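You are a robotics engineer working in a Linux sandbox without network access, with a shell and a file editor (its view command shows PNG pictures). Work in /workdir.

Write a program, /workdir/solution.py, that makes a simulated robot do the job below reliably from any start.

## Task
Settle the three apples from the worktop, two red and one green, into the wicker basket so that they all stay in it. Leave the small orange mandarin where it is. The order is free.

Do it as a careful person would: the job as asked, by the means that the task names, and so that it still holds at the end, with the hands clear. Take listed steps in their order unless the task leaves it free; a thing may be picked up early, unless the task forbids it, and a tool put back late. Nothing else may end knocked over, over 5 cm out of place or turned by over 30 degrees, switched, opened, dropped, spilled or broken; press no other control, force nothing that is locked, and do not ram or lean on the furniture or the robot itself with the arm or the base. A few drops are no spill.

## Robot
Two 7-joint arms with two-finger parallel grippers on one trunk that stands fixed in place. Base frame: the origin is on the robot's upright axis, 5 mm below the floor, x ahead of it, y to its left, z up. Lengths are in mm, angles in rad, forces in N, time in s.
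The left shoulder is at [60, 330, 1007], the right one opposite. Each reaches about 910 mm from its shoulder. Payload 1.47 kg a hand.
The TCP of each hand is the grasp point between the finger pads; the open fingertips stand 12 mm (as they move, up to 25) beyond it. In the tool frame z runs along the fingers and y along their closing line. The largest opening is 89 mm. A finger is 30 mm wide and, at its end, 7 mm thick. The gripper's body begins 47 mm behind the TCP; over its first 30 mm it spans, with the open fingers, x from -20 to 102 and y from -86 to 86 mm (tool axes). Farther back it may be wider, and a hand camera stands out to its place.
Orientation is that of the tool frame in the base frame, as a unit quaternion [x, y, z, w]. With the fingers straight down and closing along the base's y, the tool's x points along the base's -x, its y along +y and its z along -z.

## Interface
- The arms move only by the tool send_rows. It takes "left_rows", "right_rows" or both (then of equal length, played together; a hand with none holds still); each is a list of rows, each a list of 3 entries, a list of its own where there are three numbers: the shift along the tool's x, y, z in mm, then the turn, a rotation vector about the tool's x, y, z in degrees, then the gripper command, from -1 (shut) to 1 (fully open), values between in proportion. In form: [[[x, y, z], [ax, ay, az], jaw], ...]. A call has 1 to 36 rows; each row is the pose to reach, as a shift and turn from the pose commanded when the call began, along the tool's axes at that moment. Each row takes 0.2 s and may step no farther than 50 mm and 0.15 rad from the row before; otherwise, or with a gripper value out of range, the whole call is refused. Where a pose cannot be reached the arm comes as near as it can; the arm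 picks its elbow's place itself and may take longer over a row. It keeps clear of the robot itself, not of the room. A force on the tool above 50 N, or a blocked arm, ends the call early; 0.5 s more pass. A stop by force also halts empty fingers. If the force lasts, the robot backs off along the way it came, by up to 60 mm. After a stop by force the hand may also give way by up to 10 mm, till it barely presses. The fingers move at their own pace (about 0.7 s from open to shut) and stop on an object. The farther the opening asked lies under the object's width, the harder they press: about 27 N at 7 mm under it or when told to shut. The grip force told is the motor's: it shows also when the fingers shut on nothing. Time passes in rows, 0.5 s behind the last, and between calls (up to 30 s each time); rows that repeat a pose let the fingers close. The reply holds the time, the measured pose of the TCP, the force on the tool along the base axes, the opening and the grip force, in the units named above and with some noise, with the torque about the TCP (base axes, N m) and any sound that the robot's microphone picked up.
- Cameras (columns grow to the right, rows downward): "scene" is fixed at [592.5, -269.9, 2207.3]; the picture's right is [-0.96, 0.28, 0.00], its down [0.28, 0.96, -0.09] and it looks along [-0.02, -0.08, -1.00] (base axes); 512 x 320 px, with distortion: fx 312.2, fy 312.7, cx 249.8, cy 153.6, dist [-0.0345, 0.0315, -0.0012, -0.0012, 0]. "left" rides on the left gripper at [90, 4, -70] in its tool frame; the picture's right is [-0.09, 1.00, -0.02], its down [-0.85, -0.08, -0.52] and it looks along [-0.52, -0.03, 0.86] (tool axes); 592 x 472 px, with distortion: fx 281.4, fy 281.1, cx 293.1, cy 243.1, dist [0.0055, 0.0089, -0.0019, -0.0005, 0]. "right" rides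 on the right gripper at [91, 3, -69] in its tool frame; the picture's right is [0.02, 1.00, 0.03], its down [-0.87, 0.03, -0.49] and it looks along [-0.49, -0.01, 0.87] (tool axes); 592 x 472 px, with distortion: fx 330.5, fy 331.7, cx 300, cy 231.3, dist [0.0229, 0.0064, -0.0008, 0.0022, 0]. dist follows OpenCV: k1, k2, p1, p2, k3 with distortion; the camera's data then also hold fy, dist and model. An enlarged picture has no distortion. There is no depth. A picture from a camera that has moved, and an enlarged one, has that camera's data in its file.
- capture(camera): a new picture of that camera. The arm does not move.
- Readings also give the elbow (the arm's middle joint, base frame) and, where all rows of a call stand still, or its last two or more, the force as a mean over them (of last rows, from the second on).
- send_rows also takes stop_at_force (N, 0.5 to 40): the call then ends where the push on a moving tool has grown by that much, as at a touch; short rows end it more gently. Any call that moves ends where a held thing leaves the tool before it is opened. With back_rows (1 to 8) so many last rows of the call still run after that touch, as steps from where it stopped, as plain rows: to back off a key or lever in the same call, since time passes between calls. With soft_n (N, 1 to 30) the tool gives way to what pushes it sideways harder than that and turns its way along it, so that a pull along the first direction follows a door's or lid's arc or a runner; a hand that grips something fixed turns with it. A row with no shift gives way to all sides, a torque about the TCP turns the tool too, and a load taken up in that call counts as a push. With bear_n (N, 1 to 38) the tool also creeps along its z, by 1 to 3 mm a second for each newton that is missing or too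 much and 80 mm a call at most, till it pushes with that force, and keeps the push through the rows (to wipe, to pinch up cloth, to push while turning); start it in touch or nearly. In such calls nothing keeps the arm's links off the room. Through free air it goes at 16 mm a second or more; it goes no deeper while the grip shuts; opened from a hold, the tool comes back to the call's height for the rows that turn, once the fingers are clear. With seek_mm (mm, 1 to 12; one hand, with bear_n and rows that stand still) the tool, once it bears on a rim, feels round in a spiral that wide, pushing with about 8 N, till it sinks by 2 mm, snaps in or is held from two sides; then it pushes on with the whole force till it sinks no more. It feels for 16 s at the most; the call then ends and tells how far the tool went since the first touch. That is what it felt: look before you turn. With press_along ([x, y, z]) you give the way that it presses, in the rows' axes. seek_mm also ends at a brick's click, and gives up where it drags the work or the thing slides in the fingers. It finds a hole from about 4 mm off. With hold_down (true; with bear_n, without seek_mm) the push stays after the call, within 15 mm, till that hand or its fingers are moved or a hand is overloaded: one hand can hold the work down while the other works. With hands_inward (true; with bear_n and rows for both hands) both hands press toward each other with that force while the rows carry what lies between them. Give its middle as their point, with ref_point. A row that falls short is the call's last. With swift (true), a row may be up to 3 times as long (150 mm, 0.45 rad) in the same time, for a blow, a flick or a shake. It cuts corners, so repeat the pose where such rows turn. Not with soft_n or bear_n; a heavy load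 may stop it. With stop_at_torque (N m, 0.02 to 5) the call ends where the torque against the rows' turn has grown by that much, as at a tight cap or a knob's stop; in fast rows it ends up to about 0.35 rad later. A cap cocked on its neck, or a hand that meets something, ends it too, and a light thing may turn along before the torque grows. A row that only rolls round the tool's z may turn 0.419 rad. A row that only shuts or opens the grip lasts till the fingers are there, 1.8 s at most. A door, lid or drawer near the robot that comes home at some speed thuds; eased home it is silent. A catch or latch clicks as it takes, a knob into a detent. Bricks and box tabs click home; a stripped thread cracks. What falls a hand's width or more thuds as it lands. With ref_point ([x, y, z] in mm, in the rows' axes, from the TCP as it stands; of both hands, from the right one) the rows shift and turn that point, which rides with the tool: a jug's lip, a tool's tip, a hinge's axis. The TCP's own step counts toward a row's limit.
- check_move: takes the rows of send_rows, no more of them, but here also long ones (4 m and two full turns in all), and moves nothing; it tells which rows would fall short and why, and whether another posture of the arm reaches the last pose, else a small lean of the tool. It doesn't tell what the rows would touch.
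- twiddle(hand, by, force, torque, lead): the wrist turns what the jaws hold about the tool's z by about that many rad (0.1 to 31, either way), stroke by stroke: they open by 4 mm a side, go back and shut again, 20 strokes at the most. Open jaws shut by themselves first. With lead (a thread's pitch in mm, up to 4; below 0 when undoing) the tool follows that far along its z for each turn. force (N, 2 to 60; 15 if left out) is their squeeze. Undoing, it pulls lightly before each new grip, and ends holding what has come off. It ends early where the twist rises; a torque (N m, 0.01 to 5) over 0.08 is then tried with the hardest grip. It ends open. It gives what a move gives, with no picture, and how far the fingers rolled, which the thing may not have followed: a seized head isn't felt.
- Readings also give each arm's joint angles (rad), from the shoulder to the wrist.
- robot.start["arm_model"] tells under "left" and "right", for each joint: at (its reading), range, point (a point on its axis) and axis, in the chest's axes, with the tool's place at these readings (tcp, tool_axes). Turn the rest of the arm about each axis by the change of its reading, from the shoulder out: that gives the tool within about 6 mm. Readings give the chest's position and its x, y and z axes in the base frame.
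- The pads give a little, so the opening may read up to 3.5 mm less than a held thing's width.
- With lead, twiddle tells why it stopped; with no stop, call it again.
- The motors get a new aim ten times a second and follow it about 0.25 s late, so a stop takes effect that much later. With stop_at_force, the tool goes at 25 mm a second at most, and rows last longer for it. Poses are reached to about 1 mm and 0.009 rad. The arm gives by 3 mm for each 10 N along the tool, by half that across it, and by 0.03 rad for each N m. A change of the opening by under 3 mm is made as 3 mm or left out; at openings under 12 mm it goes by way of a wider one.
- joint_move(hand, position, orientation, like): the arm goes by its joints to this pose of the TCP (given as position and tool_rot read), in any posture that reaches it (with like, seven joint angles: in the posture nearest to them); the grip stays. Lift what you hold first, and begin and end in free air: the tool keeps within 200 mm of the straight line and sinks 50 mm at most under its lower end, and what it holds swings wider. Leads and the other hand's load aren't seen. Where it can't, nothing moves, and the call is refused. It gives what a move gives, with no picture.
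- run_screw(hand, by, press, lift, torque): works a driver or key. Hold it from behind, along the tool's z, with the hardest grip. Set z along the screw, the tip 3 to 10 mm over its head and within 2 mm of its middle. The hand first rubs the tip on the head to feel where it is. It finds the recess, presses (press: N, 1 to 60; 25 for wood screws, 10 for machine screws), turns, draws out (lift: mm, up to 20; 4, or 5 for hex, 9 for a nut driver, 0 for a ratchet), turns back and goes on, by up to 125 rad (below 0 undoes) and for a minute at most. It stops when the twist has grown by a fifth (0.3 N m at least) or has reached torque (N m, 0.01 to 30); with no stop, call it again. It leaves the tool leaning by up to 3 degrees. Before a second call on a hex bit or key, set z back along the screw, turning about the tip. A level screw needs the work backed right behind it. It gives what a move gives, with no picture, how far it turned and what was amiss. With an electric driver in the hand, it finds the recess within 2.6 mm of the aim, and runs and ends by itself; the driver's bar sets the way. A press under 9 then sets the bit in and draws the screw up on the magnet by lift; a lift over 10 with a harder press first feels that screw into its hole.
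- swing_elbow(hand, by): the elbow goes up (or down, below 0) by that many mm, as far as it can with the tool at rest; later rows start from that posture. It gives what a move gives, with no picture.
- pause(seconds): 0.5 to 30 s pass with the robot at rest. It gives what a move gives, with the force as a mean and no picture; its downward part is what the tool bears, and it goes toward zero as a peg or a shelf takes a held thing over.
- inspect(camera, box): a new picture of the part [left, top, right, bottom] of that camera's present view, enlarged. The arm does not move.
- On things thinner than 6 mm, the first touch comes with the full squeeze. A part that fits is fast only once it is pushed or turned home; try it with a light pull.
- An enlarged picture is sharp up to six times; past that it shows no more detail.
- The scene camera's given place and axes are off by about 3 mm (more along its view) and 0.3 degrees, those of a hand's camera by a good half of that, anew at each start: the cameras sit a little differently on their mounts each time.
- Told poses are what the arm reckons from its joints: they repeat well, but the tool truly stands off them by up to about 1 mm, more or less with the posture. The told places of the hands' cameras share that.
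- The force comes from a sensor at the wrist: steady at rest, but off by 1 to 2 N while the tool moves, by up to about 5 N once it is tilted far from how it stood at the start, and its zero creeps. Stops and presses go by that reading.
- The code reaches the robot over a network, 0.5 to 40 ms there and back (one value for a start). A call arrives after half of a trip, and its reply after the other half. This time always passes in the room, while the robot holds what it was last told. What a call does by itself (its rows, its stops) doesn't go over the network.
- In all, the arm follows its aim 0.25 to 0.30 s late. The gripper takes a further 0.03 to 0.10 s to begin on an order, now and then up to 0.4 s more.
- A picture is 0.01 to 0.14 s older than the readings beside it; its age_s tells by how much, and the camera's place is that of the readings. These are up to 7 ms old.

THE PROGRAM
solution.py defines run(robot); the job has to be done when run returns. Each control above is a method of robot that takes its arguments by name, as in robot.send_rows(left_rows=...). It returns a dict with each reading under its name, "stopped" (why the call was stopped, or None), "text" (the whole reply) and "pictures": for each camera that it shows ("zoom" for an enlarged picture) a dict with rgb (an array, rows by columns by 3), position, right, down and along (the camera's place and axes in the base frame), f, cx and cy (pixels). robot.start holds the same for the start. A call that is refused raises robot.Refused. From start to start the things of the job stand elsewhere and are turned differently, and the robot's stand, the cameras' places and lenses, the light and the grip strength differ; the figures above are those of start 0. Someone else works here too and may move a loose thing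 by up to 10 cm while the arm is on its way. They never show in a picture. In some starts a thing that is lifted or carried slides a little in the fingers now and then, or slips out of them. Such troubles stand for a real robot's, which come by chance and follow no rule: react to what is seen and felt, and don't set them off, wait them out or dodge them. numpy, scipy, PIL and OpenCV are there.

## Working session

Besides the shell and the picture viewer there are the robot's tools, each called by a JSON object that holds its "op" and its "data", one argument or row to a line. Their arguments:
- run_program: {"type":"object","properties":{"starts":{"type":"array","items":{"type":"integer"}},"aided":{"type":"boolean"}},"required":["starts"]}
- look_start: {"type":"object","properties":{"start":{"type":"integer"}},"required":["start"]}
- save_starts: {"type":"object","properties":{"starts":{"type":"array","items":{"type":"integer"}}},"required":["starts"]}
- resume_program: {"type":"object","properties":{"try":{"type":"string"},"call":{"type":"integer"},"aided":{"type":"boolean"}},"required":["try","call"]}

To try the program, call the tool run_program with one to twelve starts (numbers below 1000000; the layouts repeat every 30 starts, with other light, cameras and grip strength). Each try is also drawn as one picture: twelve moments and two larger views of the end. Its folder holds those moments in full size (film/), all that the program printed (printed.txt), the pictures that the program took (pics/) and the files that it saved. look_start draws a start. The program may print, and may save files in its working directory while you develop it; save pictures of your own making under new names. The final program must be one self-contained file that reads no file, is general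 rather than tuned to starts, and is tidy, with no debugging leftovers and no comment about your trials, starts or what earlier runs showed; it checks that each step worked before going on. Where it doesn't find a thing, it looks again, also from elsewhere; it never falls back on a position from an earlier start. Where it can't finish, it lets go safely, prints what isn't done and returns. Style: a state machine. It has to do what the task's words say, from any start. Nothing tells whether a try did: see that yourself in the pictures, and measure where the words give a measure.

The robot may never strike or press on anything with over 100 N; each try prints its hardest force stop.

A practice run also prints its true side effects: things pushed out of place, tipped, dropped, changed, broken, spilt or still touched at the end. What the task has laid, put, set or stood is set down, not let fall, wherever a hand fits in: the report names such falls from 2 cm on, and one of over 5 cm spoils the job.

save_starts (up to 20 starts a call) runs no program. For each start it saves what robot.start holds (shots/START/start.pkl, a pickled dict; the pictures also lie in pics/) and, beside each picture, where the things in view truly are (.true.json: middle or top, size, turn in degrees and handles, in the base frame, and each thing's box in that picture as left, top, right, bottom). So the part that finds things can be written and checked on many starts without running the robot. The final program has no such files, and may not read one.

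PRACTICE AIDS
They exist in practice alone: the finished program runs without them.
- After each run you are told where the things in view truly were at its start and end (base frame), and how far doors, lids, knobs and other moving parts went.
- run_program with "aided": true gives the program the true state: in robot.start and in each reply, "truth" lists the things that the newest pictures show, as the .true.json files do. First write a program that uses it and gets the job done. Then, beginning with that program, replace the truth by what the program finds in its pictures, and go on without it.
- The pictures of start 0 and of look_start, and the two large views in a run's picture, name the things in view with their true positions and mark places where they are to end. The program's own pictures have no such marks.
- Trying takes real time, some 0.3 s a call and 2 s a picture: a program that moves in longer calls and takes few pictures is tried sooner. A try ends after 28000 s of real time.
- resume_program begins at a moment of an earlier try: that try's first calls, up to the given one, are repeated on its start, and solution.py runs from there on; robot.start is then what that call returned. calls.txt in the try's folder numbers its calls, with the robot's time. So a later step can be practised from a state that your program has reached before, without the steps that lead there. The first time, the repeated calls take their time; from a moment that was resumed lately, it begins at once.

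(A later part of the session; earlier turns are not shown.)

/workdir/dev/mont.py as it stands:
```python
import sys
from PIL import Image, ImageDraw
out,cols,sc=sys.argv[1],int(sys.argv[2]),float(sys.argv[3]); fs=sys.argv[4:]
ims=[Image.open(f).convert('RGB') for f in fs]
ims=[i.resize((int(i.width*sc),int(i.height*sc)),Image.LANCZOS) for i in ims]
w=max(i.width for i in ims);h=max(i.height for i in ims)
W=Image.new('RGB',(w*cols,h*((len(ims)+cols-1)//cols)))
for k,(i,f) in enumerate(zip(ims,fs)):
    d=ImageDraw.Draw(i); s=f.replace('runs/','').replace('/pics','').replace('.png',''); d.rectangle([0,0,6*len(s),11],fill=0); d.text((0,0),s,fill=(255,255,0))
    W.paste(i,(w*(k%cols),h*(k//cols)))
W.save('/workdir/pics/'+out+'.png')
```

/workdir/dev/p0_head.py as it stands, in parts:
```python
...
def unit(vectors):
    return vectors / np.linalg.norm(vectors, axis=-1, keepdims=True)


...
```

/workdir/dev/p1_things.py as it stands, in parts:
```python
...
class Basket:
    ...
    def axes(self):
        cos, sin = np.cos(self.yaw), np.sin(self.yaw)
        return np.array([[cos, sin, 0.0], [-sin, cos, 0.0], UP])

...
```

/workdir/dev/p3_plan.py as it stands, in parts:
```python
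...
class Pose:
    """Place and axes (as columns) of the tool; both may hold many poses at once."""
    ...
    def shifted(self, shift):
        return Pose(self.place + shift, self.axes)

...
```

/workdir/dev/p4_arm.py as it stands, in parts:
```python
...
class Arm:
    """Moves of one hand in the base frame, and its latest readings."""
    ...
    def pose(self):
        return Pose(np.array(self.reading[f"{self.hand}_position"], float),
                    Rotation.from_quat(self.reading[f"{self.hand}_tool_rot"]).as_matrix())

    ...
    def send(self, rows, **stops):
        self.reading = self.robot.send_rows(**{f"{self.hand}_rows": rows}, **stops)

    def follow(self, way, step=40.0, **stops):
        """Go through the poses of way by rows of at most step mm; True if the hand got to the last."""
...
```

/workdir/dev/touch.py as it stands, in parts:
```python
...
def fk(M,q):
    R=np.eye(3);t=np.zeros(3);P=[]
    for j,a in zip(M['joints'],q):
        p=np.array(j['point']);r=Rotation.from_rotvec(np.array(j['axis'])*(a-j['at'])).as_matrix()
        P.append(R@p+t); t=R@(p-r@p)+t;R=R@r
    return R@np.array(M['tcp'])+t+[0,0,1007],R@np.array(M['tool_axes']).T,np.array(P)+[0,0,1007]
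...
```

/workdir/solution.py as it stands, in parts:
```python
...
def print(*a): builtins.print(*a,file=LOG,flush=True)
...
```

```bash
cd /workdir/dev && python3 - <<'E'
s=open('touch.py').read()
s=s.replace("for j,a in zip(M['joints'],q):","for j,a in zip([dict(point=p,axis=x,at=t) for p,x,t in zip(M['point'],M['axis'],M['at'])],q):")
open('touch.py','w').write(s)
E
python3 touch.py; cd ..; python3 dev/mont.py a 2 1 runs/007_start3/film/09_124s.png runs/007_start9/film/09* runs/007_start8/film/09* runs/007_start3/film/10*
```

```text
3 Basket(x=np.float64(710.955276909848), y=np.float64(-652.7312160604309), rim_z=1055.0119402985074, yaw=np.float64(-1.6929693744344996), scale=0.9791044776119403, handle_sides=(1,)) Basket(x=np.float64(710.955276909848), y=np.float64(-653.7312160604309), rim_z=1055.0119402985074, yaw=np.float64(-1.6929693744344996), scale=0.9791044776119403, handle_sides=(1,))
[ 712. -712. 1011.] [711, -712, 1008]
axes local [[0.59, 0.71, 0.4], [0.79, -0.6, -0.11], [0.16, 0.38, -0.91]] tcp [60.  7. 95.] 84.0
   [  0.  78. -68.  10.] [112. -67. 150.] 11.0
   [  0.  70. -53.  10.] [108. -56. 136.] 21.0
   [-45.   7. -91.  14.] [ 24. -65. 161.] 24.0
   [  0.  63. -78.  10.] [ 98. -61. 161.] 26.0
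   [ -45.    7. -109.   14.] [ 21. -72. 177.] 28.0
   [ 9. 48.  7.  7.] [106. -13.  87.] 30.0
  apple [ 16. -30.  38.] 37.0 7.0
  apple [-78.  12.  37.] 66.0 75.0
  joints [[-85.0, -501.0, 258.0], [13.0, -158.0, 297.0], [13.0, -158.0, 297.0], [36.0, -49.0, 237.0]]
9 Basket(x=np.float64(735.6731114535959), y=np.float64(-547.0465910732571), rim_z=1052.7313432835822, yaw=np.float64(-1.239183768915974), scale=0.9701492537313433, handle_sides=(1,)) Basket(x=np.float64(734.6731114535959), y=np.float64(-547.0465910732571), rim_z=1052.7313432835822, yaw=np.float64(-1.239183768915974), scale=0.9701492537313433, handle_sides=(1,))
[ 728. -626.  983.] [732, -621, 980]
axes local [[-0.51, 0.85, -0.08], [0.81, 0.51, 0.29], [0.29, 0.09, -0.95]] tcp [ 71. -28.  68.] 61.0
   [  0. -78. -68.  10.] [-14. -76. 111.] 8.0
   [-45.  -7. -91.  14.] [ 62. -80. 159.] 9.0
   [  0. -70. -53.  10.] [ -3. -70.  99.] 12.0
   [ -7. -52. -24.  10.] [ 24. -64.  76.] 14.0
   [-9. 48.  7.  7.] [118. -10.  76.] 15.0
   [ -8. -50.  -8.   8.] [ 31. -63.  61.] 15.0
  apple [12. 27. 39.] 29.0 11.0
  apple [-54. -12.  39.] 40.0 54.0
  joints [[-334.0, -323.0, 214.0], [-64.0, -93.0, 290.0], [-64.0, -93.0, 290.0], [30.0, -47.0, 218.0]]
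8 Basket(x=np.float64(667.9671313722097), y=np.float64(-694.3728292203941), rim_z=1048.3044776119402, yaw=np.float64(-1.4660765716752369), scale=0.9671641791044776, handle_sides=(1,)) Basket(x=np.float64(667.9771681885504), y=np.float64(-695.4770655435141), rim_z=1048.3044776119402, yaw=np.float64(-1.4835298641951802), scale=0.9671641791044776, handle_sides=(1,))
[ 649. -762.  966.] [647, -763, 962]
axes local [[-0.53, 0.85, -0.07], [0.81, 0.52, 0.28], [0.27, 0.09, -0.96]] tcp [ 68. -29.  54.] 58.0
   [-45.  -7. -91.  14.] [ 62. -81. 145.] 3.0
   [  0. -78. -68.  10.] [-16. -78.  99.] 5.0
   [  0. -70. -53.  10.] [ -5. -72.  86.] 8.0
   [ -45.   -7. -109.   14.] [ 57. -83. 163.] 9.0
   [-45.   7. -91.  14.] [ 73. -73. 149.] 10.0
   [ -7. -52. -24.  10.] [ 22. -66.  63.] 11.0
  apple [ 2. 15. 40.] 21.0 6.0
  apple [-84.   0.  39.] 64.0 78.0
  joints [[-215.0, -430.0, 240.0], [-27.0, -123.0, 288.0], [-27.0, -123.0, 288.0], [26.0, -41.0, 206.0]]
```

View /workdir/pics/a.png

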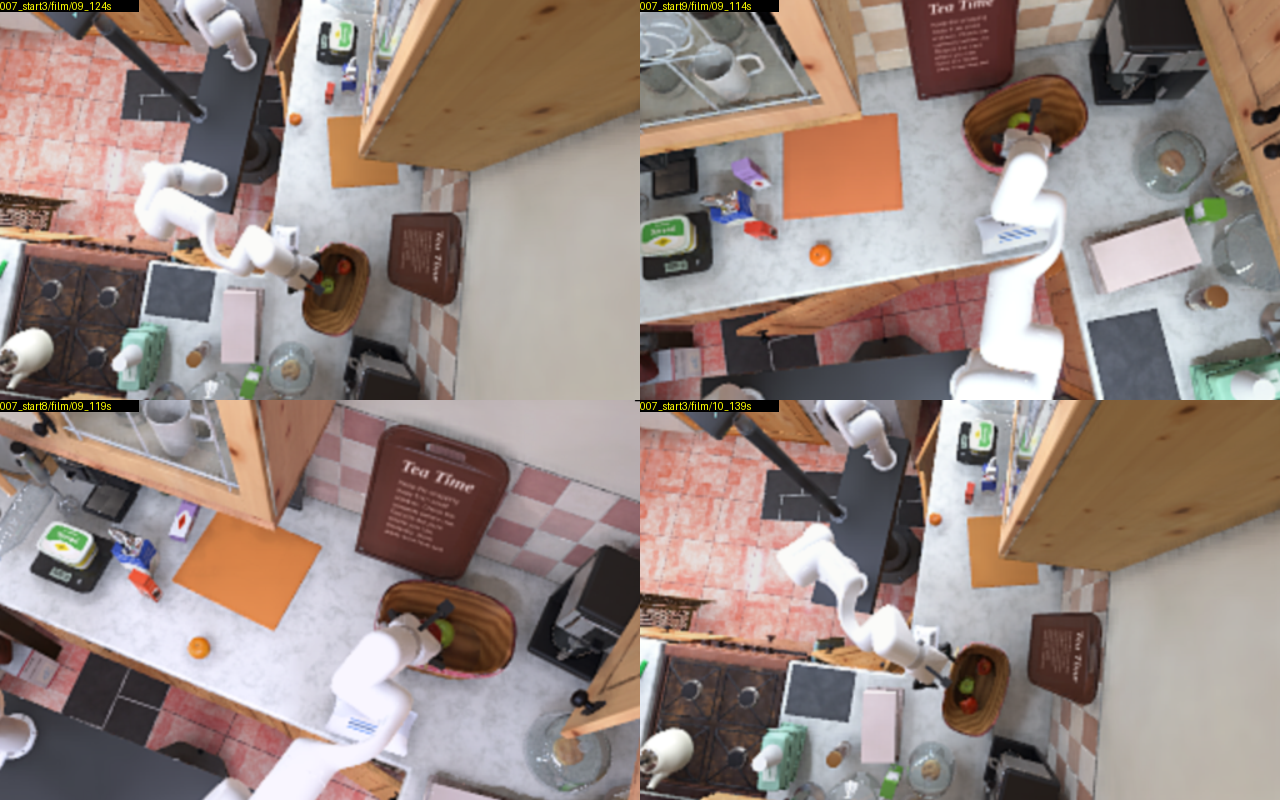

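```bash
cd /workdir/dev && grep -n -B1 -A1 -E ' (118.7|125.2) s' ../runs/007_start9/calls.txt; grep -n -E ' (122.8|129.9) s' ../runs/007_start8/calls.txt; cat > ex3.py <<'E'

def run(robot):
    arm=Arm(robot,'right'); arm.jaw=-1; p=arm.pose
    L=open('log.txt','w')
    ends={674:([711,-712,1008],[-0.96, 0.88, 0.86, 0.99, -0.74, 1.09, 0.55]),733:([732,-621,980],[-3.0, -1.13, 1.79, 0.9, 1.03, 1.38, -1.62]),638:([647,-763,962],[-1.03, 1.0, 1.02, 0.92, -1.02, 1.36, -0.93])}
    pl,q=ends[min(ends,key=lambda k:abs(k-p.place[0]))]
    e=Pose(np.array(pl,float),p.axes); d=unit(e.place-p.place)
    arm.follow([e.shifted(-d*15)],15)
    for s in range(-12,16,2):
        g=e.shifted(d*s); b=arm.pose
        arm.send([[((g.place-b.place)@b.axes).tolist(),[0,0,0],-1]]*4)
        r=arm.reading; print(s,r['right_position'],r['right_contact_force'],r['right_ft_torque'],r['right_width'],file=L,flush=True)
        if np.linalg.norm(r['right_contact_force'])>12: break
    print(arm.pose.axes.T.round(3).tolist(),[(t['name'],t['centre'],t['yaw'],t['tilt']) for t in robot.capture(camera='scene')['truth'] if t['name'] in('apple','wicker basket')],file=L,flush=True)
E
cat p0_head.py p1_things.py p3_plan.py p4_arm.py ex3.py > ../solution.py
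```

```text
63-63 117.9 s send_rows
64:64 118.7 s swing_elbow
65:65 125.2 s send_rows
66-66 126.5 s send_rows
63:63 122.8 s send_rows
64:64 129.9 s send_rows
```

{"op": "resume_program", "data": {
  "try": "007_start3",
  "call": 63,
  "aided": true
}}

```text
start 3: the program ran to its end; ended at 148 s after 16 calls; force stops 0; side effects: apple is still touched; picture: runs/008_start3/film.png
truly, at the start (base frame, mm): apple middle [633.0, -36.0, 953.0], turned 7.0 degrees; wicker basket middle [706.0, -656.0, 1012.0], turned -95.0 degrees; apple middle [683.0, -209.0, 954.0], turned -128.0 degrees; apple middle [548.0, -367.0, 946.0], turned -61.0 degrees; mandarin middle [412.0, -2.0, 937.0], turned -97.0 degrees; raisins pack middle [538.0, 125.0, 970.0], turned -92.0 degrees; crumpled foil middle [608.0, 203.0, 1046.0], turned -82.0 degrees
truly, at the end (base frame, mm): apple middle [714.0, -715.0, 989.0], turned -17.0 degrees; wicker basket middle [705.0, -652.0, 1012.0], turned -97.0 degrees; apple middle [678.0, -660.0, 952.0], turned -75.0 degrees; apple middle [732.0, -578.0, 951.0], turned -133.0 degrees; coffee jug middle [885.0, -932.0, 1010.0], turned 164.0 degrees; wipes packet middle [480.0, -553.0, 939.0], turned -83.0 degrees; scone middle [603.0, -990.0, 1013.0], turned -86.0 degrees; cake stand middle [603.0, -990.0, 951.0], turned -86.0 degrees; cake dome middle [603.0, -990.0, 1048.0], turned -86.0 degrees; filter basket middle [864.0, -935.0, 1141.0], slid to 0.0 (shut 0.0, open 125.0); filter coffee maker middle [909.0, -991.0, 1074.0], turned -94.0 degrees; tea tray middle [974.0, -463.0, 1114.0], turned -86.0 degrees; wrapped bacon parcel middle [371.0, -882.0, 945.0]; kitchen scale tare button middle [472.0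, 302.0, 961.0], slid to -0.0 (shut 0.0, open 2.0); spread tub middle [541.0, 369.0, 991.0], turned -86.0 degrees; green tea box middle [463.0, -1071.0, 980.0], turned -96.0 degrees
truly, parts that move: kitchen scale tare button slides from 0 (shut) to 2 (open) mm: -0 at the start, -0 to -0 on the way, -0 at the end; filter basket slides from 0 (shut) to 125 (open) mm: 0 at the start, 0 to 0 on the way, 0 at the end; pod drawer slides from 0 (shut) to 85 (open) mm: 0 at the start, 0 to 0 on the way, 0 at the end
```

{"op": "resume_program", "data": {
  "try": "007_start9",
  "call": 64,
  "aided": true
}}

```text
start 9: the program ran to its end; ended at 138 s after 13 calls; force stops 0; side effects: apple is still touched; picture: runs/009_start9/film.png
truly, at the start (base frame, mm): apple middle [784.0, -76.0, 954.0], turned -17.0 degrees; wicker basket middle [730.0, -549.0, 1011.0], turned -71.0 degrees; apple middle [617.0, -176.0, 954.0], turned -116.0 degrees; apple middle [434.0, -281.0, 946.0], turned -58.0 degrees; whisk switch middle [638.0, 566.0, 1165.0], turned to 0.0 degrees (shut 0.0, open 22.0); coffee button middle [679.0, 442.0, 1196.0], slid to -0.0 (shut 0.0, open 3.0); spread tub middle [538.0, 430.0, 990.0], turned -86.0 degrees; kitchen scale tare button middle [469.0, 364.0, 960.0], slid to -0.0 (shut 0.0, open 2.0); stick whisk middle [665.0, 568.0, 1056.0], turned -86.0 degrees; kitchen scale middle [523.0, 429.0, 937.0], turned -86.0 degrees; crumpled foil middle [604.0, 264.0, 1045.0], turned -82.0 degrees; pod drawer middle [710.0, 456.0, 1115.0], slid to 0.0 (shut 0.0, open 85.0)
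truly, at the end (base frame, mm): apple middle [730.0, -625.0, 975.0], turned 42.0 degrees; wicker basket middle [731.0, -550.0, 1011.0], turned -72.0 degrees; apple middle [788.0, -587.0, 950.0], turned -160.0 degrees; wipes packet middle [471.0, -491.0, 940.0], turned -83.0 degrees; coffee jug middle [871.0, -874.0, 1010.0], turned 164.0 degrees; filter basket middle [851.0, -877.0, 1141.0], slid to 0.0 (shut 0.0, open 125.0); cake stand middle [588.0, -930.0, 952.0], turned -86.0 degrees; scone middle [588.0, -930.0, 1013.0], turned -86.0 degrees; tea tray middle [964.0, -405.0, 1115.0], turned -86.0 degrees; cake dome middle [588.0, -930.0, 1059.0], turned -86.0 degrees; filter coffee maker middle [895.0, -933.0, 1073.0], turned -94.0 degrees; kitchen scale tare button middle [469.0, 364.0, 960.0], slid to -0.0 (shut 0.0, open 2.0); wrapped bacon parcel middle [357.0, -819.0, 945.0]; spread tub middle [538.0, 430.0, 990.0], turned -86.0 degrees; coffee maker switch middle [805.0, -1004.0, 1155.0], turned to 0.0 degrees (shut 0.0, open 22.0); crumpled foil middle [604.0, 264.0, 1045.0], turned -82.0 degrees
truly, parts that move: whisk switch turns from 0 (shut) to 22 (open) degrees: 0 at the start, 0 to 0 on the way, 0 at the end; coffee button slides from 0 (shut) to 3 (open) mm: -0 at the start, -0 to -0 on the way, -0 at the end; kitchen scale tare button slides from 0 (shut) to 2 (open) mm: -0 at the start, -0 to -0 on the way, -0 at the end; pod drawer slides from 0 (shut) to 85 (open) mm: 0 at the start, 0 to 0 on the way, 0 at the end; filter basket slides from 0 (shut) to 125 (open) mm: 0 at the start, 0 to 0 on the way, 0 at the end; coffee maker switch turns from 0 (shut) to 22 (open) degrees: 0 at the start, 0 to 0 on the way, 0 at the end
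```

{"op": "resume_program", "data": {
  "try": "007_start8",
  "call": 63,
  "aided": true
}}

```text
start 8: the program ran to its end; ended at 141 s after 13 calls; force stops 0; side effects: wafer pack tipped; wafer pack was pushed out of place; apple is still touched; picture: runs/010_start8/film.png
truly, at the start (base frame, mm): apple middle [752.0, -15.0, 951.0], turned 42.0 degrees; wicker basket middle [662.0, -696.0, 1006.0], turned -84.0 degrees; apple middle [613.0, -273.0, 951.0], turned 52.0 degrees; apple middle [454.0, -330.0, 943.0], turned -3.0 degrees; whisk switch middle [684.0, 437.0, 1161.0], turned to 0.0 degrees (shut 0.0, open 22.0); spread tub middle [571.0, 311.0, 986.0], turned -92.0 degrees; coffee button middle [712.0, 309.0, 1192.0], slid to -0.0 (shut 0.0, open 3.0); kitchen scale tare button middle [495.0, 252.0, 956.0], slid to -0.0 (shut 0.0, open 2.0); stick whisk middle [710.0, 436.0, 1052.0], turned -92.0 degrees; kitchen scale middle [556.0, 312.0, 933.0], turned -92.0 degrees; mandarin middle [442.0, -122.0, 932.0], turned -100.0 degrees; cola bottle middle [598.0, 656.0, 1074.0], turned -92.0 degrees; pod drawer middle [744.0, 320.0, 1111.0], slid to 0.0 (shut 0.0, open 85.0)
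truly, at the end (base frame, mm): apple middle [646.0, -766.0, 958.0], turned 88.0 degrees; wicker basket middle [662.0, -696.0, 1006.0], turned -85.0 degrees; apple middle [682.0, -695.0, 949.0], turned 0.0 degrees; apple middle [660.0, -615.0, 948.0], turned -61.0 degrees; wipes packet middle [412.0, -599.0, 934.0], turned -89.0 degrees; coffee jug middle [773.0, -1019.0, 1006.0], turned 158.0 degrees; cake stand middle [486.0, -1047.0, 949.0], turned -92.0 degrees; scone middle [486.0, -1047.0, 1010.0], turned -92.0 degrees; filter basket middle [752.0, -1020.0, 1137.0], slid to 0.0 (shut 0.0, open 125.0); cake dome middle [486.0, -1047.0, 1048.0], turned -92.0 degrees; filter coffee maker middle [791.0, -1080.0, 1069.0], turned -100.0 degrees; tea tray middle [911.0, -562.0, 1120.0], turned -92.0 degrees; wrapped bacon parcel middle [267.0, -914.0, 941.0]; kitchen scale tare button middle [495.0, 252.0, 956.0], slid to -0.0 (shut 0.0, open 2.0); spread tub middle [571.0, 311.0, 986.0], turned -92.0 degrees
truly, parts that move: whisk switch turns from 0 (shut) to 22 (open) degrees: 0 at the start, 0 to 0 on the way, 0 at the end; coffee button slides from 0 (shut) to 3 (open) mm: -0 at the start, -0 to -0 on the way, -0 at the end; kitchen scale tare button slides from 0 (shut) to 2 (open) mm: -0 at the start, -0 to -0 on the way, -0 at the end; pod drawer slides from 0 (shut) to 85 (open) mm: 0 at the start, 0 to 0 on the way, 0 at the end; filter basket slides from 0 (shut) to 125 (open) mm: 0 at the start, 0 to 0 on the way, 0 at the end
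```

```bash
cd /workdir; for d in runs/008* runs/009* runs/010*; do echo $d; cat $d/log.txt; done
```

```text
runs/008_start3
-12 [707.2, -709.6, 1019.5] [1.0, 0.0, -1.1] [0.0, 0.17, -0.03] 68.9
-10 [708.4, -710.4, 1016.9] [0.8, -0.1, -1.1] [0.02, 0.13, -0.02] 68.9
-8 [708.7, -710.5, 1015.5] [1.0, -0.1, -1.2] [0.01, 0.16, -0.02] 68.9
-6 [708.9, -711.4, 1014.1] [0.8, 0.1, -1.4] [-0.02, 0.13, -0.03] 68.9
-4 [709.3, -711.6, 1011.4] [0.8, 0.0, -1.3] [0.0, 0.11, -0.02] 68.9
-2 [710.4, -711.4, 1010.2] [0.9, 0.0, -1.1] [0.0, 0.14, -0.02] 68.9
0 [711.3, -711.8, 1008.4] [1.0, -0.5, 0.1] [0.06, 0.16, -0.01] 68.9
2 [711.3, -712.0, 1008.1] [1.7, -1.0, 2.9] [0.1, 0.18, -0.03] 68.9
4 [712.1, -713.6, 1004.7] [2.7, -2.0, 3.6] [0.11, 0.19, -0.02] 68.9
6 [712.7, -714.1, 1003.4] [2.3, -2.5, 4.4] [0.11, 0.26, -0.01] 68.9
8 [713.3, -713.9, 1000.8] [1.6, -3.3, 5.3] [0.14, 0.27, 0.03] 68.9
10 [714.1, -712.9, 997.0] [1.3, -2.3, 3.9] [0.16, 0.23, 0.02] 68.5
12 [714.4, -713.0, 996.6] [0.1, -0.6, 3.5] [0.11, 0.2, 0.0] 68.5
14 [716.4, -714.5, 992.9] [1.6, -0.7, 0.5] [0.07, 0.16, -0.03] 68.5
[[0.624, -0.677, 0.391], [-0.699, -0.707, -0.109], [0.35, -0.206, -0.914]] [('apple', [714.0, -715.0, 989.0], -17.0, 32), ('wicker basket', [705.0, -652.0, 1012.0], -97.0, 0), ('apple', [678.0, -660.0, 952.0], -75.0, 0), ('apple', [732.0, -578.0, 951.0], -133.0, 0)]
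runs/009_start9
-12 [732.1, -620.5, 992.2] [-0.2, 0.2, -0.8] [0.04, 0.01, 0.02] 70.4
-10 [732.1, -621.9, 990.7] [-0.1, 0.2, -1.1] [0.03, 0.02, 0.01] 70.4
-8 [731.6, -620.8, 988.9] [0.0, 0.4, -1.1] [0.01, 0.02, -0.01] 70.4
-6 [732.1, -620.7, 985.4] [-0.2, 0.2, -1.0] [0.03, 0.0, 0.01] 70.4
-4 [732.1, -621.1, 983.7] [-0.3, 0.2, -0.9] [0.01, 0.02, 0.01] 70.4
-2 [732.0, -621.3, 982.5] [-0.8, 0.2, -0.2] [0.02, 0.0, 0.01] 70.4
0 [731.9, -620.3, 979.8] [-0.6, 0.3, -0.3] [0.04, 0.0, 0.02] 70.4
2 [732.1, -620.2, 978.9] [-0.1, 2.7, 1.5] [0.02, -0.01, 0.04] 70.4
4 [732.1, -620.7, 978.6] [-0.2, 3.4, 5.4] [0.04, 0.04, 0.02] 70.4
6 [732.2, -621.1, 978.1] [-0.9, 4.0, 9.3] [0.04, 0.02, 0.07] 70.0
8 [732.2, -621.0, 977.1] [-0.5, 4.0, 14.2] [0.05, 0.02, 0.14] 70.4
[[0.63, 0.768, -0.115], [0.721, -0.524, 0.454], [0.289, -0.369, -0.884]] [('apple', [730.0, -625.0, 975.0], 42.0, 55), ('wicker basket', [731.0, -550.0, 1011.0], -72.0, 0), ('apple', [788.0, -587.0, 950.0], -160.0, 173), ('apple', [890.0, 34.0, 949.0], -5.0, 79)]
runs/010_start8
-12 [646.9, -761.3, 973.7] [-0.5, 0.0, -1.8] [0.0, -0.06, 0.02] 72.9
-10 [646.0, -761.7, 972.3] [-0.1, -0.1, -1.7] [0.02, -0.01, 0.0] 72.9
-8 [646.3, -761.9, 969.3] [-0.1, 0.4, -2.0] [0.0, -0.1, 0.02] 72.9
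-6 [646.4, -762.0, 968.4] [-0.1, 0.1, -1.6] [0.02, -0.06, 0.01] 72.9
-4 [646.8, -762.1, 965.7] [0.6, 0.4, -1.7] [0.06, -0.08, 0.01] 72.9
-2 [647.3, -762.9, 964.0] [0.5, 0.0, -1.2] [0.02, -0.03, 0.01] 72.9
0 [647.1, -763.0, 962.2] [0.6, 0.9, -0.8] [0.02, -0.04, 0.0] 72.9
2 [646.9, -762.9, 960.9] [0.3, -0.3, 1.3] [0.01, -0.13, 0.03] 72.9
4 [647.0, -763.0, 960.9] [-2.2, 1.5, 4.7] [0.08, -0.05, 0.03] 72.9
6 [647.9, -763.7, 960.2] [-2.3, 1.3, 9.1] [0.05, -0.04, 0.01] 72.9
8 [648.3, -765.0, 958.7] [-1.3, 0.2, 13.7] [0.01, -0.07, 0.01] 72.9
[[0.791, 0.606, -0.088], [0.591, -0.719, 0.366], [0.159, -0.342, -0.926]] [('apple', [646.0, -766.0, 958.0], 88.0, 40), ('wicker basket', [662.0, -696.0, 1006.0], -85.0, 0), ('apple', [682.0, -695.0, 949.0], 0.0, 0), ('apple', [660.0, -615.0, 948.0], -61.0, 0)]
```

View /workdir/runs/009_start9/film.png

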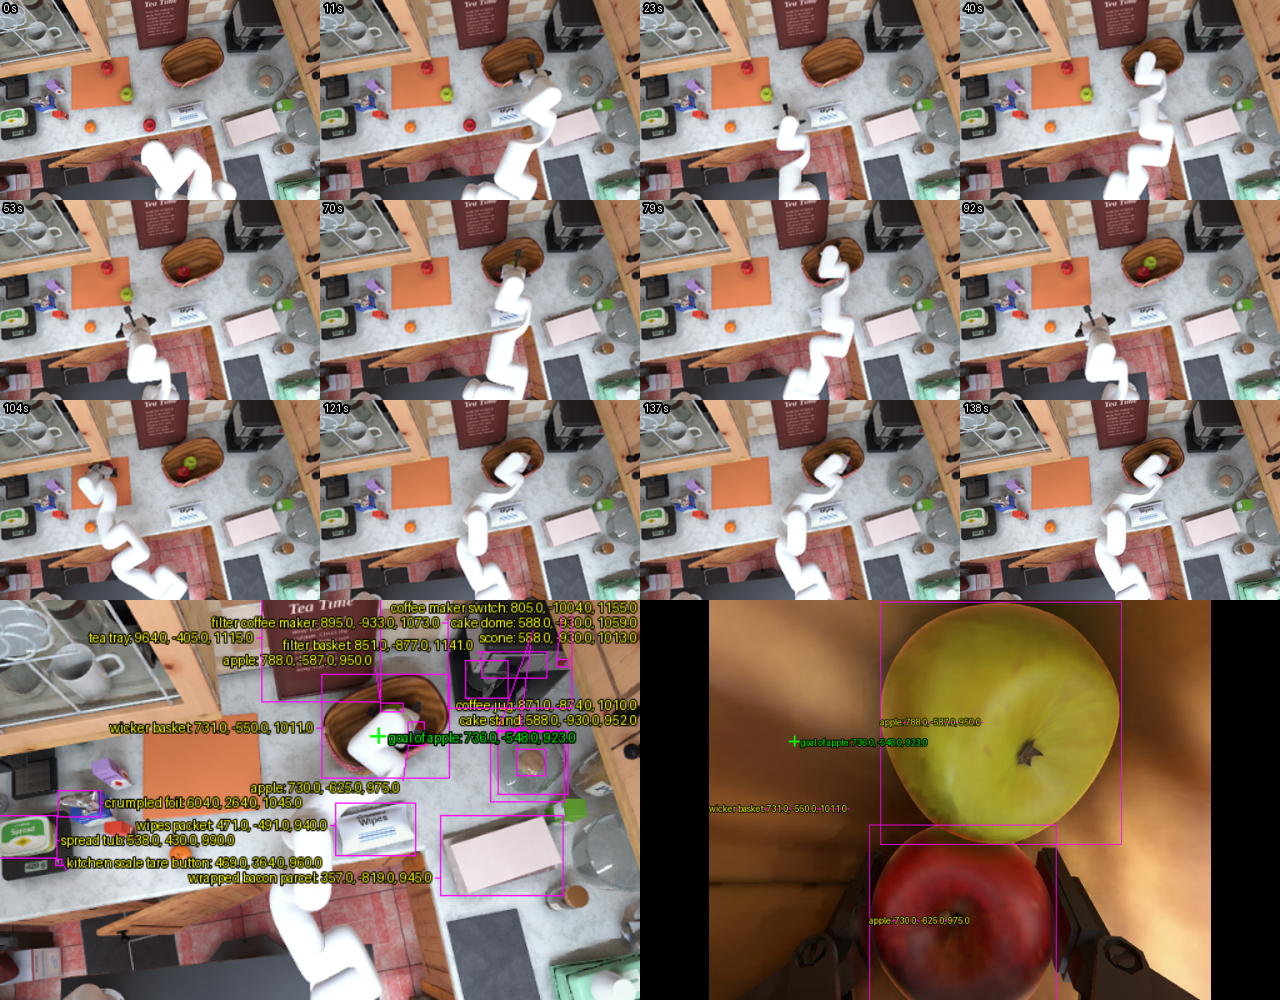

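```bash
cd /workdir; grep PROBE runs/004_start1/printed.txt | cut -c1-150; cut -c1-200 runs/007_start9/log.txt
```

```text
PROBE 0 0 tip u,v,h -0.9 1.1 5.8 [-0.3, 0.1, 0.9] [605.0, -682.0, 1017.0] -109.0 [326.0, 219.0, 193.0]
PROBE 40 0 tip u,v,h 39.1 2.2 6.0 [-0.2, 0.1, 0.9] [605.0, -682.0, 1017.0] -109.0 [326.0, 219.0, 193.0]
PROBE 70 0 tip u,v,h 69.0 1.8 5.8 [-0.2, 0.2, 0.5] [605.0, -682.0, 1017.0] -109.0 [326.0, 219.0, 193.0]
PROBE 85 0 tip u,v,h 84.3 1.8 5.8 [-0.3, 0.4, 0.8] [605.0, -682.0, 1017.0] -109.0 [326.0, 219.0, 193.0]
PROBE 100 0 tip u,v,h 96.5 1.3 37.9 [0.0, 0.3, 0.3] [605.0, -683.0, 1017.0] -109.0 [326.0, 219.0, 193.0]
PROBE -40 0 tip u,v,h -40.5 2.4 5.8 [-0.1, 0.3, 0.5] [605.0, -683.0, 1017.0] -109.0 [326.0, 219.0, 193.0]
PROBE -70 0 tip u,v,h -71.0 2.7 5.8 [-0.2, 0.6, 1.2] [605.0, -683.0, 1017.0] -109.0 [326.0, 219.0, 193.0]
PROBE -85 0 tip u,v,h -85.1 1.2 5.8 [0.1, 0.5, 0.4] [605.0, -684.0, 1017.0] -109.0 [326.0, 219.0, 193.0]
PROBE -100 0 tip u,v,h -101.3 2.0 35.1 [-0.3, 0.3, 0.4] [605.0, -684.0, 1017.0] -109.0 [326.0, 219.0, 193.0]
PROBE 0 25 tip u,v,h -2.1 27.2 5.9 [-0.2, 0.4, 0.8] [605.0, -684.0, 1017.0] -109.0 [326.0, 219.0, 193.0]
PROBE 0 45 tip u,v,h -0.9 44.2 5.8 [-0.1, 0.2, 0.4] [605.0, -684.0, 1017.0] -109.0 [326.0, 219.0, 193.0]
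PROBE 0 60 tip u,v,h -1.3 56.2 14.2 [-0.3, 0.3, 0.1] [605.0, -684.0, 1017.0] -109.0 [326.0, 219.0, 193.0]
PROBE 0 -25 tip u,v,h -0.8 -23.9 5.7 [0.2, 0.1, 0.8] [614.0, -687.0, 1017.0] -110.0 [326.0, 219.0, 193.0]
PROBE 0 -45 tip u,v,h -0.2 -42.8 85.0 [-0.1, 0.2, 0.5] [614.0, -687.0, 1017.0] -110.0 [326.0, 219.0, 193.0]
PROBE 0 -60 tip u,v,h -0.6 -57.8 87.4 [0.0, 0.3, 0.6] [614.0, -687.0, 1017.0] -110.0 [326.0, 219.0, 193.0]
PROBE 70 35 tip u,v,h 65.4 31.0 6.1 [0.0, 0.2, 0.4] [614.0, -687.0, 1017.0] -110.0 [326.0, 219.0, 193.0]
PROBE -70 35 tip u,v,h -70.3 38.5 6.0 [-0.4, 0.3, 0.7] [614.0, -687.0, 1017.0] -110.0 [326.0, 219.0, 193.0]
PROBE 70 -35 tip u,v,h 69.3 -33.6 85.2 [0.0, 0.1, 0.3] [619.0, -687.0, 1017.0] -110.0 [326.0, 219.0, 193.0]
PROBE -70 -35 tip u,v,h -70.8 -33.6 84.7 [0.1, 0.1, 0.6] [618.0, -687.0, 1017.0] -110.0 [326.0, 219.0, 193.0]
5.4 ready None [ 370. -330. 1230.] w 88.8 F [0.1, -0.5, 1.0] J [0.01, -0.78, -0.01, 2.07, -0.0, 1.42, 0.0] model 437 1.42 
8.0 bview True [ 632. -451. 1235.] w 88.8 F [-0.3, 0.0, 0.9] J [-0.28, -0.01, 0.21, 1.55, -0.48, 1.07, 0.8] model 545 1.07 
10.7 bview True [ 595. -565. 1234.] w 88.8 F [0.5, -0.9, 1.1] J [-0.38, -0.01, -0.17, 1.55, 0.47, 1.07, -0.79] model 545 1.07 
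13.9 survey True [ 408. -221. 1235.] w 88.8 F [0.5, -1.1, 1.3] J [-0.24, -0.81, 0.28, 2.13, 0.4, 1.21, -0.33] model 419 1.14 
15.7 survey True [ 501. -177. 1234.] w 88.8 F [0.9, -1.2, 1.7] J [-0.22, -0.65, 0.4, 2.2, 0.51, 0.71, -0.36] model 401 0.64 
18.3 standoff True [ 419. -283. 1054.] w 88.8 F [0.0, 0.0, 0.5] J [-0.38, -0.57, 0.39, 2.3, 0.25, 1.24, -0.23] model 377 1.2 
23.4 down True [ 434. -280.  947.] w 88.8 F [0.2, -0.3, 0.5] J [-0.39, -0.44, 0.49, 2.52, 0.28, 0.89, -0.22] model 318 0.86 
24.8 closed None [ 434. -280.  947.] w 70.0 F [0.6, 0.3, 0.5] J [-0.39, -0.45, 0.49, 2.52, 0.28, 0.89, -0.22] model 319 0.87 
27.4 lift True [ 420. -283. 1054.] w 70.0 F [-0.1, -0.1, -1.6] J [-0.38, -0.56, 0.4, 2.3, 0.24, 1.24, -0.22] model 380 1.22 
31.1 carry True [ 635. -514. 1184.] w 69.6 F [0.0, -0.4, -0.8] J [-0.62, -0.01, 0.31, 1.68, 0.01, 0.85, -0.0] model 521 0.85 
in hand [array([-2.,  1.,  2.])]
spot [-56. -14.  40.] [ 705. -500.  953.]
33.5 entry True [ 685. -494. 1115.] w 69.6 F [0.0, -0.1, -1.5] J [-0.41, 0.64, 0.32, 0.78, -0.2, 1.61, 0.08] model 637 1.6 
40.5 lower True [ 703. -500.  964.] w 70.0 F [-0.1, -0.1, -1.3] J [-0.5, 0.61, 0.35, 1.27, -0.23, 1.16, 0.12] model 588 1.14 
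42.2 touch False [ 704. -500.  959.] w 70.0 F [0.2, 0.2, 0.3] J [-0.49, 0.62, 0.35, 1.27, -0.23, 1.15, 0.12] model 588 1.13 stopped in row 6 (right hand): the force on the tool changed by as much as w
43.5 open None [ 704. -500.  959.] w 79.9 F [-0.2, 0.1, 0.1] J [-0.49, 0.62, 0.35, 1.27, -0.23, 1.15, 0.12] model 588 1.13 
46.3 out True [ 685. -495. 1116.] w 79.9 F [0.1, -0.3, 0.3] J [-0.42, 0.63, 0.34, 0.79, -0.2, 1.6, 0.07] model 636 1.6 
49.8 bview True [ 601. -504. 1234.] w 88.8 F [0.1, -0.2, 1.1] J [-0.64, -0.16, 0.3, 1.75, 0.08, 0.85, -0.05] model 508 0.85 
[('apple', [784.0, -76.0, 954.0], 0), ('wicker basket', [730.0, -549.0, 1011.0], 0), ('apple', [617.0, -176.0, 954.0], 0), ('apple', [707.0, -501.0, 952.0], 0)]
52.7 survey True [ 409. -221. 1234.] w 88.8 F [0.5, -0.6, 1.4] J [-0.29, -0.82, 0.3, 2.13, 0.43, 1.22, -0.35] model 418 1.14 
54.5 survey True [ 502. -176. 1234.] w 88.8 F [0.8, -1.3, 2.0] J [-0.26, -0.65, 0.43, 2.19, 0.56, 0.73, -0.39] model 400 0.63 
56.8 standoff True [ 588. -184. 1059.] w 88.8 F [0.2, -0.3, 0.5] J [-0.51, 0.02, 0.78, 1.85, -0.02, 1.0, 0.01] model 487 1.0 
62.0 down True [ 617. -176.  954.] w 88.8 F [0.2, -0.3, 0.6] J [-0.42, 0.24, 0.73, 1.94, -0.24, 0.75, 0.17] model 465 0.73 
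63.6 closed None [ 617. -176.  954.] w 68.7 F [-0.2, -0.3, 0.7] J [-0.41, 0.24, 0.73, 1.94, -0.24, 0.75, 0.17] model 466 0.73 
66.1 lift True [ 588. -184. 1060.] w 68.7 F [0.2, -0.2, -1.2] J [-0.47, 0.02, 0.75, 1.84, -0.02, 1.0, 0.0] model 488 1.01 
69.7 carry True [ 634. -515. 1183.] w 68.7 F [0.2, -0.2, -0.8] J [-0.7, -0.01, 0.39, 1.68, 0.0, 0.85, 0.0] model 520 0.85 
in hand [array([ 1.,  1., -0.])]
spot [14. 28. 40.] [ 766. -551.  953.]
72.0 entry True [ 747. -538. 1116.] w 68.7 F [-0.2, -0.2, -0.9] J [-0.43, 0.73, 0.4, 0.72, -0.42, 1.38, 0.4] model 640 1.34 
79.0 lower True [ 764. -551.  963.] w 68.5 F [-0.1, 0.0, -1.0] J [-0.47, 0.83, 0.37, 0.96, -0.4, 1.13, 0.44] model 622 1.1 
81.2 touch False [ 766. -551.  953.] w 68.5 F [0.6, -0.3, 0.8] J [-0.49, 0.85, 0.41, 0.96, -0.43, 1.13, 0.45] model 623 1.09 stopped in row 8 (right hand): the force on the tool changed by as much as 
82.5 open None [ 766. -551.  953.] w 78.4 F [-0.1, -0.1, 0.4] J [-0.49, 0.85, 0.41, 0.96, -0.43, 1.13, 0.45] model 623 1.09 
85.5 out True [ 746. -539. 1116.] w 78.4 F [0.0, 0.0, 0.5] J [-0.42, 0.74, 0.39, 0.69, -0.4, 1.4, 0.4] model 642 1.37 
89.0 bview True [ 600. -504. 1233.] w 88.3 F [0.1, -0.1, 1.3] J [-0.76, -0.18, 0.4, 1.76, 0.12, 0.84, -0.08] model 505 0.83 
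[('apple', [784.0, -76.0, 954.0], 0), ('wicker basket', [730.0, -549.0, 1011.0], 0), ('apple', [764.0, -550.0, 952.0], 0), ('apple', [707.0, -501.0, 952.0], 0)]
92.0 survey True [ 411. -220. 1236.] w 88.8 F [0.6, -1.2, 1.4] J [-0.4, -0.83, 0.35, 2.11, 0.5, 1.25, -0.4] model 421 1.14 
93.7 survey True [ 501. -176. 1234.] w 88.3 F [0.8, -1.2, 1.9] J [-0.4, -0.69, 0.5, 2.18, 0.67, 0.78, -0.48] model 401 0.64 
97.5 standoff True [ 721.  -45. 1039.] w 88.3 F [0.1, -0.4, 1.1] J [-1.86, -1.0, 1.83, 1.25, 0.52, 0.96, 0.7] model 593 1.02 
99.1 elbow [180.9, -102.0, 1155.9] [211.0, -184.0, 1218.1] None [ 721.  -45. 1039.] w 88.3 F [0.0, -0.4, 1.2] J [-2.25, -0.62, 2.64, 1.27, -0.36, 0.92, 1.14] model 592 1.01 
104.4 down True [784. -77. 953.] w 88.3 F [-0.1, -0.3, 1.2] J [-2.37, -0.86, 2.6, 1.15, -0.21, 0.78, 1.06] model 607 0.88 
106.2 closed None [783. -76. 953.] w 71.5 F [0.3, -0.3, 1.2] J [-2.37, -0.86, 2.6, 1.15, -0.2, 0.78, 1.05] model 608 0.89 
108.8 lift True [ 721.  -46. 1038.] w 71.5 F [0.2, -0.6, -0.8] J [-2.23, -0.64, 2.59, 1.26, -0.31, 0.92, 1.11] model 593 1.03 
114.3 carry True [ 635. -514. 1184.] w 70.8 F [0.2, -0.4, -0.7] J [-2.04, 0.05, 1.76, 1.68, -0.08, 0.85, 0.05] model 520 0.84 
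in hand [array([-1.,  0., -0.])]
spot [ 70. -28.  40.] [ 732. -620.  953.]
117.9 entry True [ 732. -620. 1114.] w 70.4 F [0.0, 0.1, -1.3] J [-3.06, -1.02, 1.71, 0.68, 0.98, 1.45, -1.56] model 640 1.29 
118.7 elbow [316.9, -359.9, 1154.0] [316.9, -359.9, 1154.0] None [ 733. -619. 1115.] w 70.4 F [-0.1, 0.1, -1.1] J [-3.06, -1.02, 1.71, 0.68, 0.98, 1.45, -1.56] model 640 1.29 
125.2 lower False [ 732. -621.  980.] w 70.4 F [-0.2, 0.2, -1.4] J [-3.0, -1.13, 1.79, 0.9, 1.03, 1.38, -1.62] model 624 1.14 stopped in row 30 (right hand): the force on the tool changed by as much a
126.5 open None [ 732. -621.  981.] w 80.8 F [1.0, -0.2, 1.9] J [-2.99, -1.13, 1.79, 0.9, 1.03, 1.37, -1.63] model 623 1.14 
129.2 out True [ 732. -620. 1115.] w 80.4 F [0.0, 0.3, 0.7] J [-3.08, -1.02, 1.72, 0.66, 0.97, 1.46, -1.55] model 641 1.3 
134.3 bview True [ 603. -505. 1236.] w 88.8 F [0.2, -0.5, 1.1] J [-2.14, -0.88, 1.03, 1.64, 1.2, 1.38, -0.63] model 512 0.86 
135.9 elbow [210.1, -178.9, 1215.1] [89.9, -286.0, 1299.9] None [ 603. -505. 1235.] w 88.8 F [0.3, -0.4, 1.2] J [-1.32, -0.23, 0.87, 1.72, 0.3, 0.89, -0.19] model 512 0.86 
[('apple', [751.0, -621.0, 959.0], 65), ('wicker basket', [729.0, -549.0, 1011.0], 0), ('apple', [764.0, -549.0, 952.0], 0), ('apple', [707.0, -502.0, 952.0], 0)]
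138.9 survey True [ 409. -220. 1235.] w 88.8 F [0.8, -1.0, 1.3] J [-0.72, -0.94, 0.45, 2.09, 0.72, 1.4, -0.58] model 419 1.14 
140.3 elbow [-81.9, -176.0, 1219.0] [-107.1, -312.0, 1253.0] None [ 410. -220. 1235.] w 88.8 F [0.8, -0.9, 1.3] J [-0.05, -0.77, 0.19, 2.14, 0.25, 1.16, -0.21] model 420 1.14 
142.1 survey True [ 502. -177. 1234.] w 88.8 F [0.9, -1.1, 2.2] J [-0.02, -0.6, 0.26, 2.21, 0.34, 0.67, -0.24] model 401 0.64 
{'stopped': None, 'text': 'right hand would fall short: row 1 (row 1: the arm is stretched; short by 352.0 mm and 0.0 rad; no clear posture reaches the last pose from here)', 'right hand would fall sh
```

```bash
cd /workdir; ls runs/009_start9/film runs/009_start9/pics; cat runs/009_start9/calls.txt | tail -16; python3 -c "
from PIL import Image
import glob
fs=sorted(glob.glob('runs/009_start9/film/*'))[8:12]
W=Image.new('RGB',(1400,1000))
for k,f in enumerate(fs):
    W.paste(Image.open(f).crop((120,0,470,250)).resize((700,500),Image.LANCZOS),(700*(k%2),500*(k//2)))
W.save('pics/a.png')"
```

```text
runs/009_start9/film:
00_0s.png
01_11s.png
02_23s.png
03_40s.png
04_53s.png
05_70s.png
06_79s.png
07_92s.png
08_104s.png
09_121s.png
10_137s.png
11_138s.png

runs/009_start9/pics:
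097_scene.json
097_scene.png
62 114.3 s capture
63 117.9 s send_rows
64 118.7 s swing_elbow
65 121.5 s send_rows
66 122.8 s send_rows
67 124.2 s send_rows
68 126.3 s send_rows
69 128.5 s send_rows
70 129.8 s send_rows
71 131.2 s send_rows
72 132.5 s send_rows
73 133.9 s send_rows
74 135.2 s send_rows
75 136.6 s send_rows
76 137.9 s send_rows
77 137.9 s capture
```

View /workdir/pics/a.png

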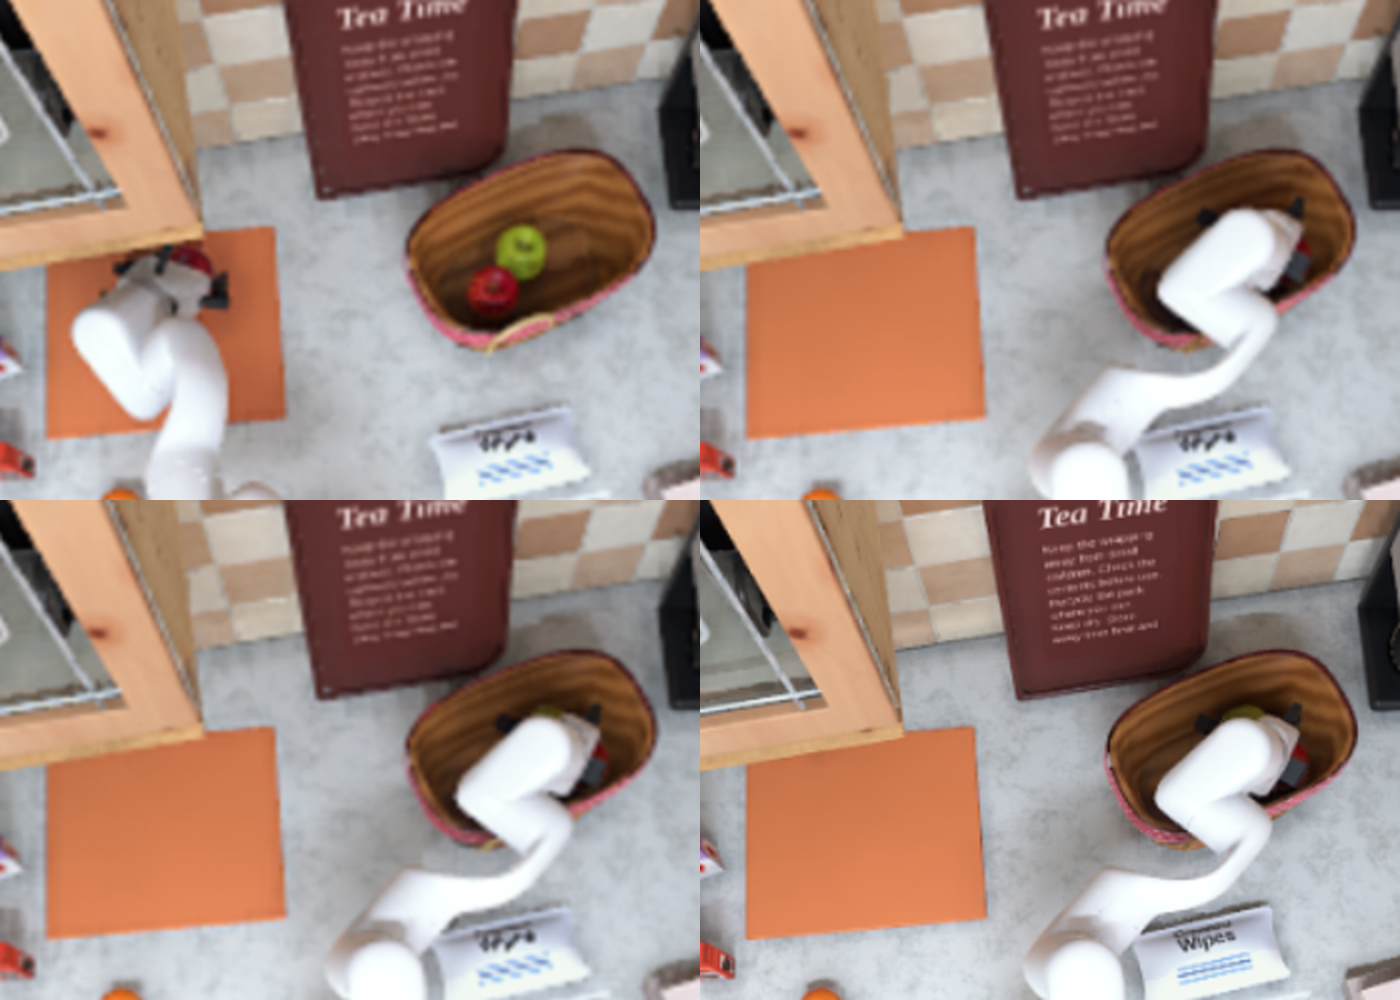

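```bash
cd /workdir/dev && python3 - <<'E'
s=open('ex3.py').read()
s=s.replace("    arm.follow([e.shifted(-d*15)],15)\n","""    def T(r): print('   ',r.get('t'),np.round(arm.reading['right_joint angles'],2).tolist(),[(t['name'][:2],t['centre'],t['tilt']) for t in r.get('truth',[]) if t['name'] in('apple','wicker basket')],r['text'][-120:].replace('\\n',' ') if 'ound' in r['text'] else '',file=L,flush=True)
    T(robot.start)
    arm.follow([e.shifted(-d*15)],15); T(arm.reading); T(robot.capture(camera='right'))
""").replace("        if np.linalg","        T(arm.reading); T(robot.capture(camera='right'))\n        if np.linalg")
open('ex3.py','w').write(s)
E
cat p0_head.py p1_things.py p3_plan.py p4_arm.py ex3.py > ../solution.py
```

```text
(no output)
```

{"op": "resume_program", "data": {
  "try": "007_start9",
  "call": 64,
  "aided": true
}}

```text
start 9: the program ran to its end; ended at 141 s after 31 calls; force stops 0; side effects: apple is still touched; picture: runs/011_start9/film.png
truly, at the start (base frame, mm): apple middle [784.0, -76.0, 954.0], turned -17.0 degrees; wicker basket middle [730.0, -549.0, 1011.0], turned -71.0 degrees; apple middle [617.0, -176.0, 954.0], turned -116.0 degrees; apple middle [434.0, -281.0, 946.0], turned -58.0 degrees; whisk switch middle [638.0, 566.0, 1165.0], turned to 0.0 degrees (shut 0.0, open 22.0); coffee button middle [679.0, 442.0, 1196.0], slid to -0.0 (shut 0.0, open 3.0); spread tub middle [538.0, 430.0, 990.0], turned -86.0 degrees; kitchen scale tare button middle [469.0, 364.0, 960.0], slid to -0.0 (shut 0.0, open 2.0); stick whisk middle [665.0, 568.0, 1056.0], turned -86.0 degrees; kitchen scale middle [523.0, 429.0, 937.0], turned -86.0 degrees; crumpled foil middle [604.0, 264.0, 1045.0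], turned -82.0 degrees; pod drawer middle [710.0, 456.0, 1115.0], slid to 0.0 (shut 0.0, open 85.0)
truly, at the end (base frame, mm): apple middle [732.0, -624.0, 964.0], turned 45.0 degrees; wicker basket middle [729.0, -550.0, 1011.0], turned -71.0 degrees; apple middle [762.0, -552.0, 952.0], turned -161.0 degrees; apple middle [707.0, -502.0, 952.0], turned -81.0 degrees; wipes packet middle [471.0, -491.0, 940.0], turned -83.0 degrees; coffee jug middle [871.0, -874.0, 1010.0], turned 164.0 degrees; filter basket middle [851.0, -877.0, 1141.0], slid to 0.0 (shut 0.0, open 125.0); cake stand middle [588.0, -930.0, 952.0], turned -86.0 degrees; scone middle [588.0, -930.0, 1013.0], turned -86.0 degrees; tea tray middle [964.0, -405.0, 1115.0], turned -86.0 degrees; cake dome middle [588.0, -930.0, 1059.0], turned -86.0 degrees; filter coffee maker middle [895.0, -933.0, 1073.0], turned -94.0 degrees; kitchen scale tare button middle [469.0, 364.0, 960.0], slid to -0.0 (shut 0.0, open 2.0); wrapped bacon parcel middle [357.0, -819.0, 945.0]; spread tub middle [538.0, 430.0, 990.0], turned -86.0 degrees; crumpled foil middle [604.0, 264.0, 1045.0], turned -82.0 degrees
truly, parts that move: whisk switch turns from 0 (shut) to 22 (open) degrees: 0 at the start, 0 to 0 on the way, 0 at the end; coffee button slides from 0 (shut) to 3 (open) mm: -0 at the start, -0 to -0 on the way, -0 at the end; kitchen scale tare button slides from 0 (shut) to 2 (open) mm: -0 at the start, -0 to -0 on the way, -0 at the end; pod drawer slides from 0 (shut) to 85 (open) mm: 0 at the start, 0 to 0 on the way, 0 at the end; filter basket slides from 0 (shut) to 125 (open) mm: 0 at the start, 0 to 0 on the way, 0 at the end; coffee maker switch turns from 0 (shut) to 22 (open) degrees: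 0 at the start, 0 to 0 on the way, 0 at the end
```

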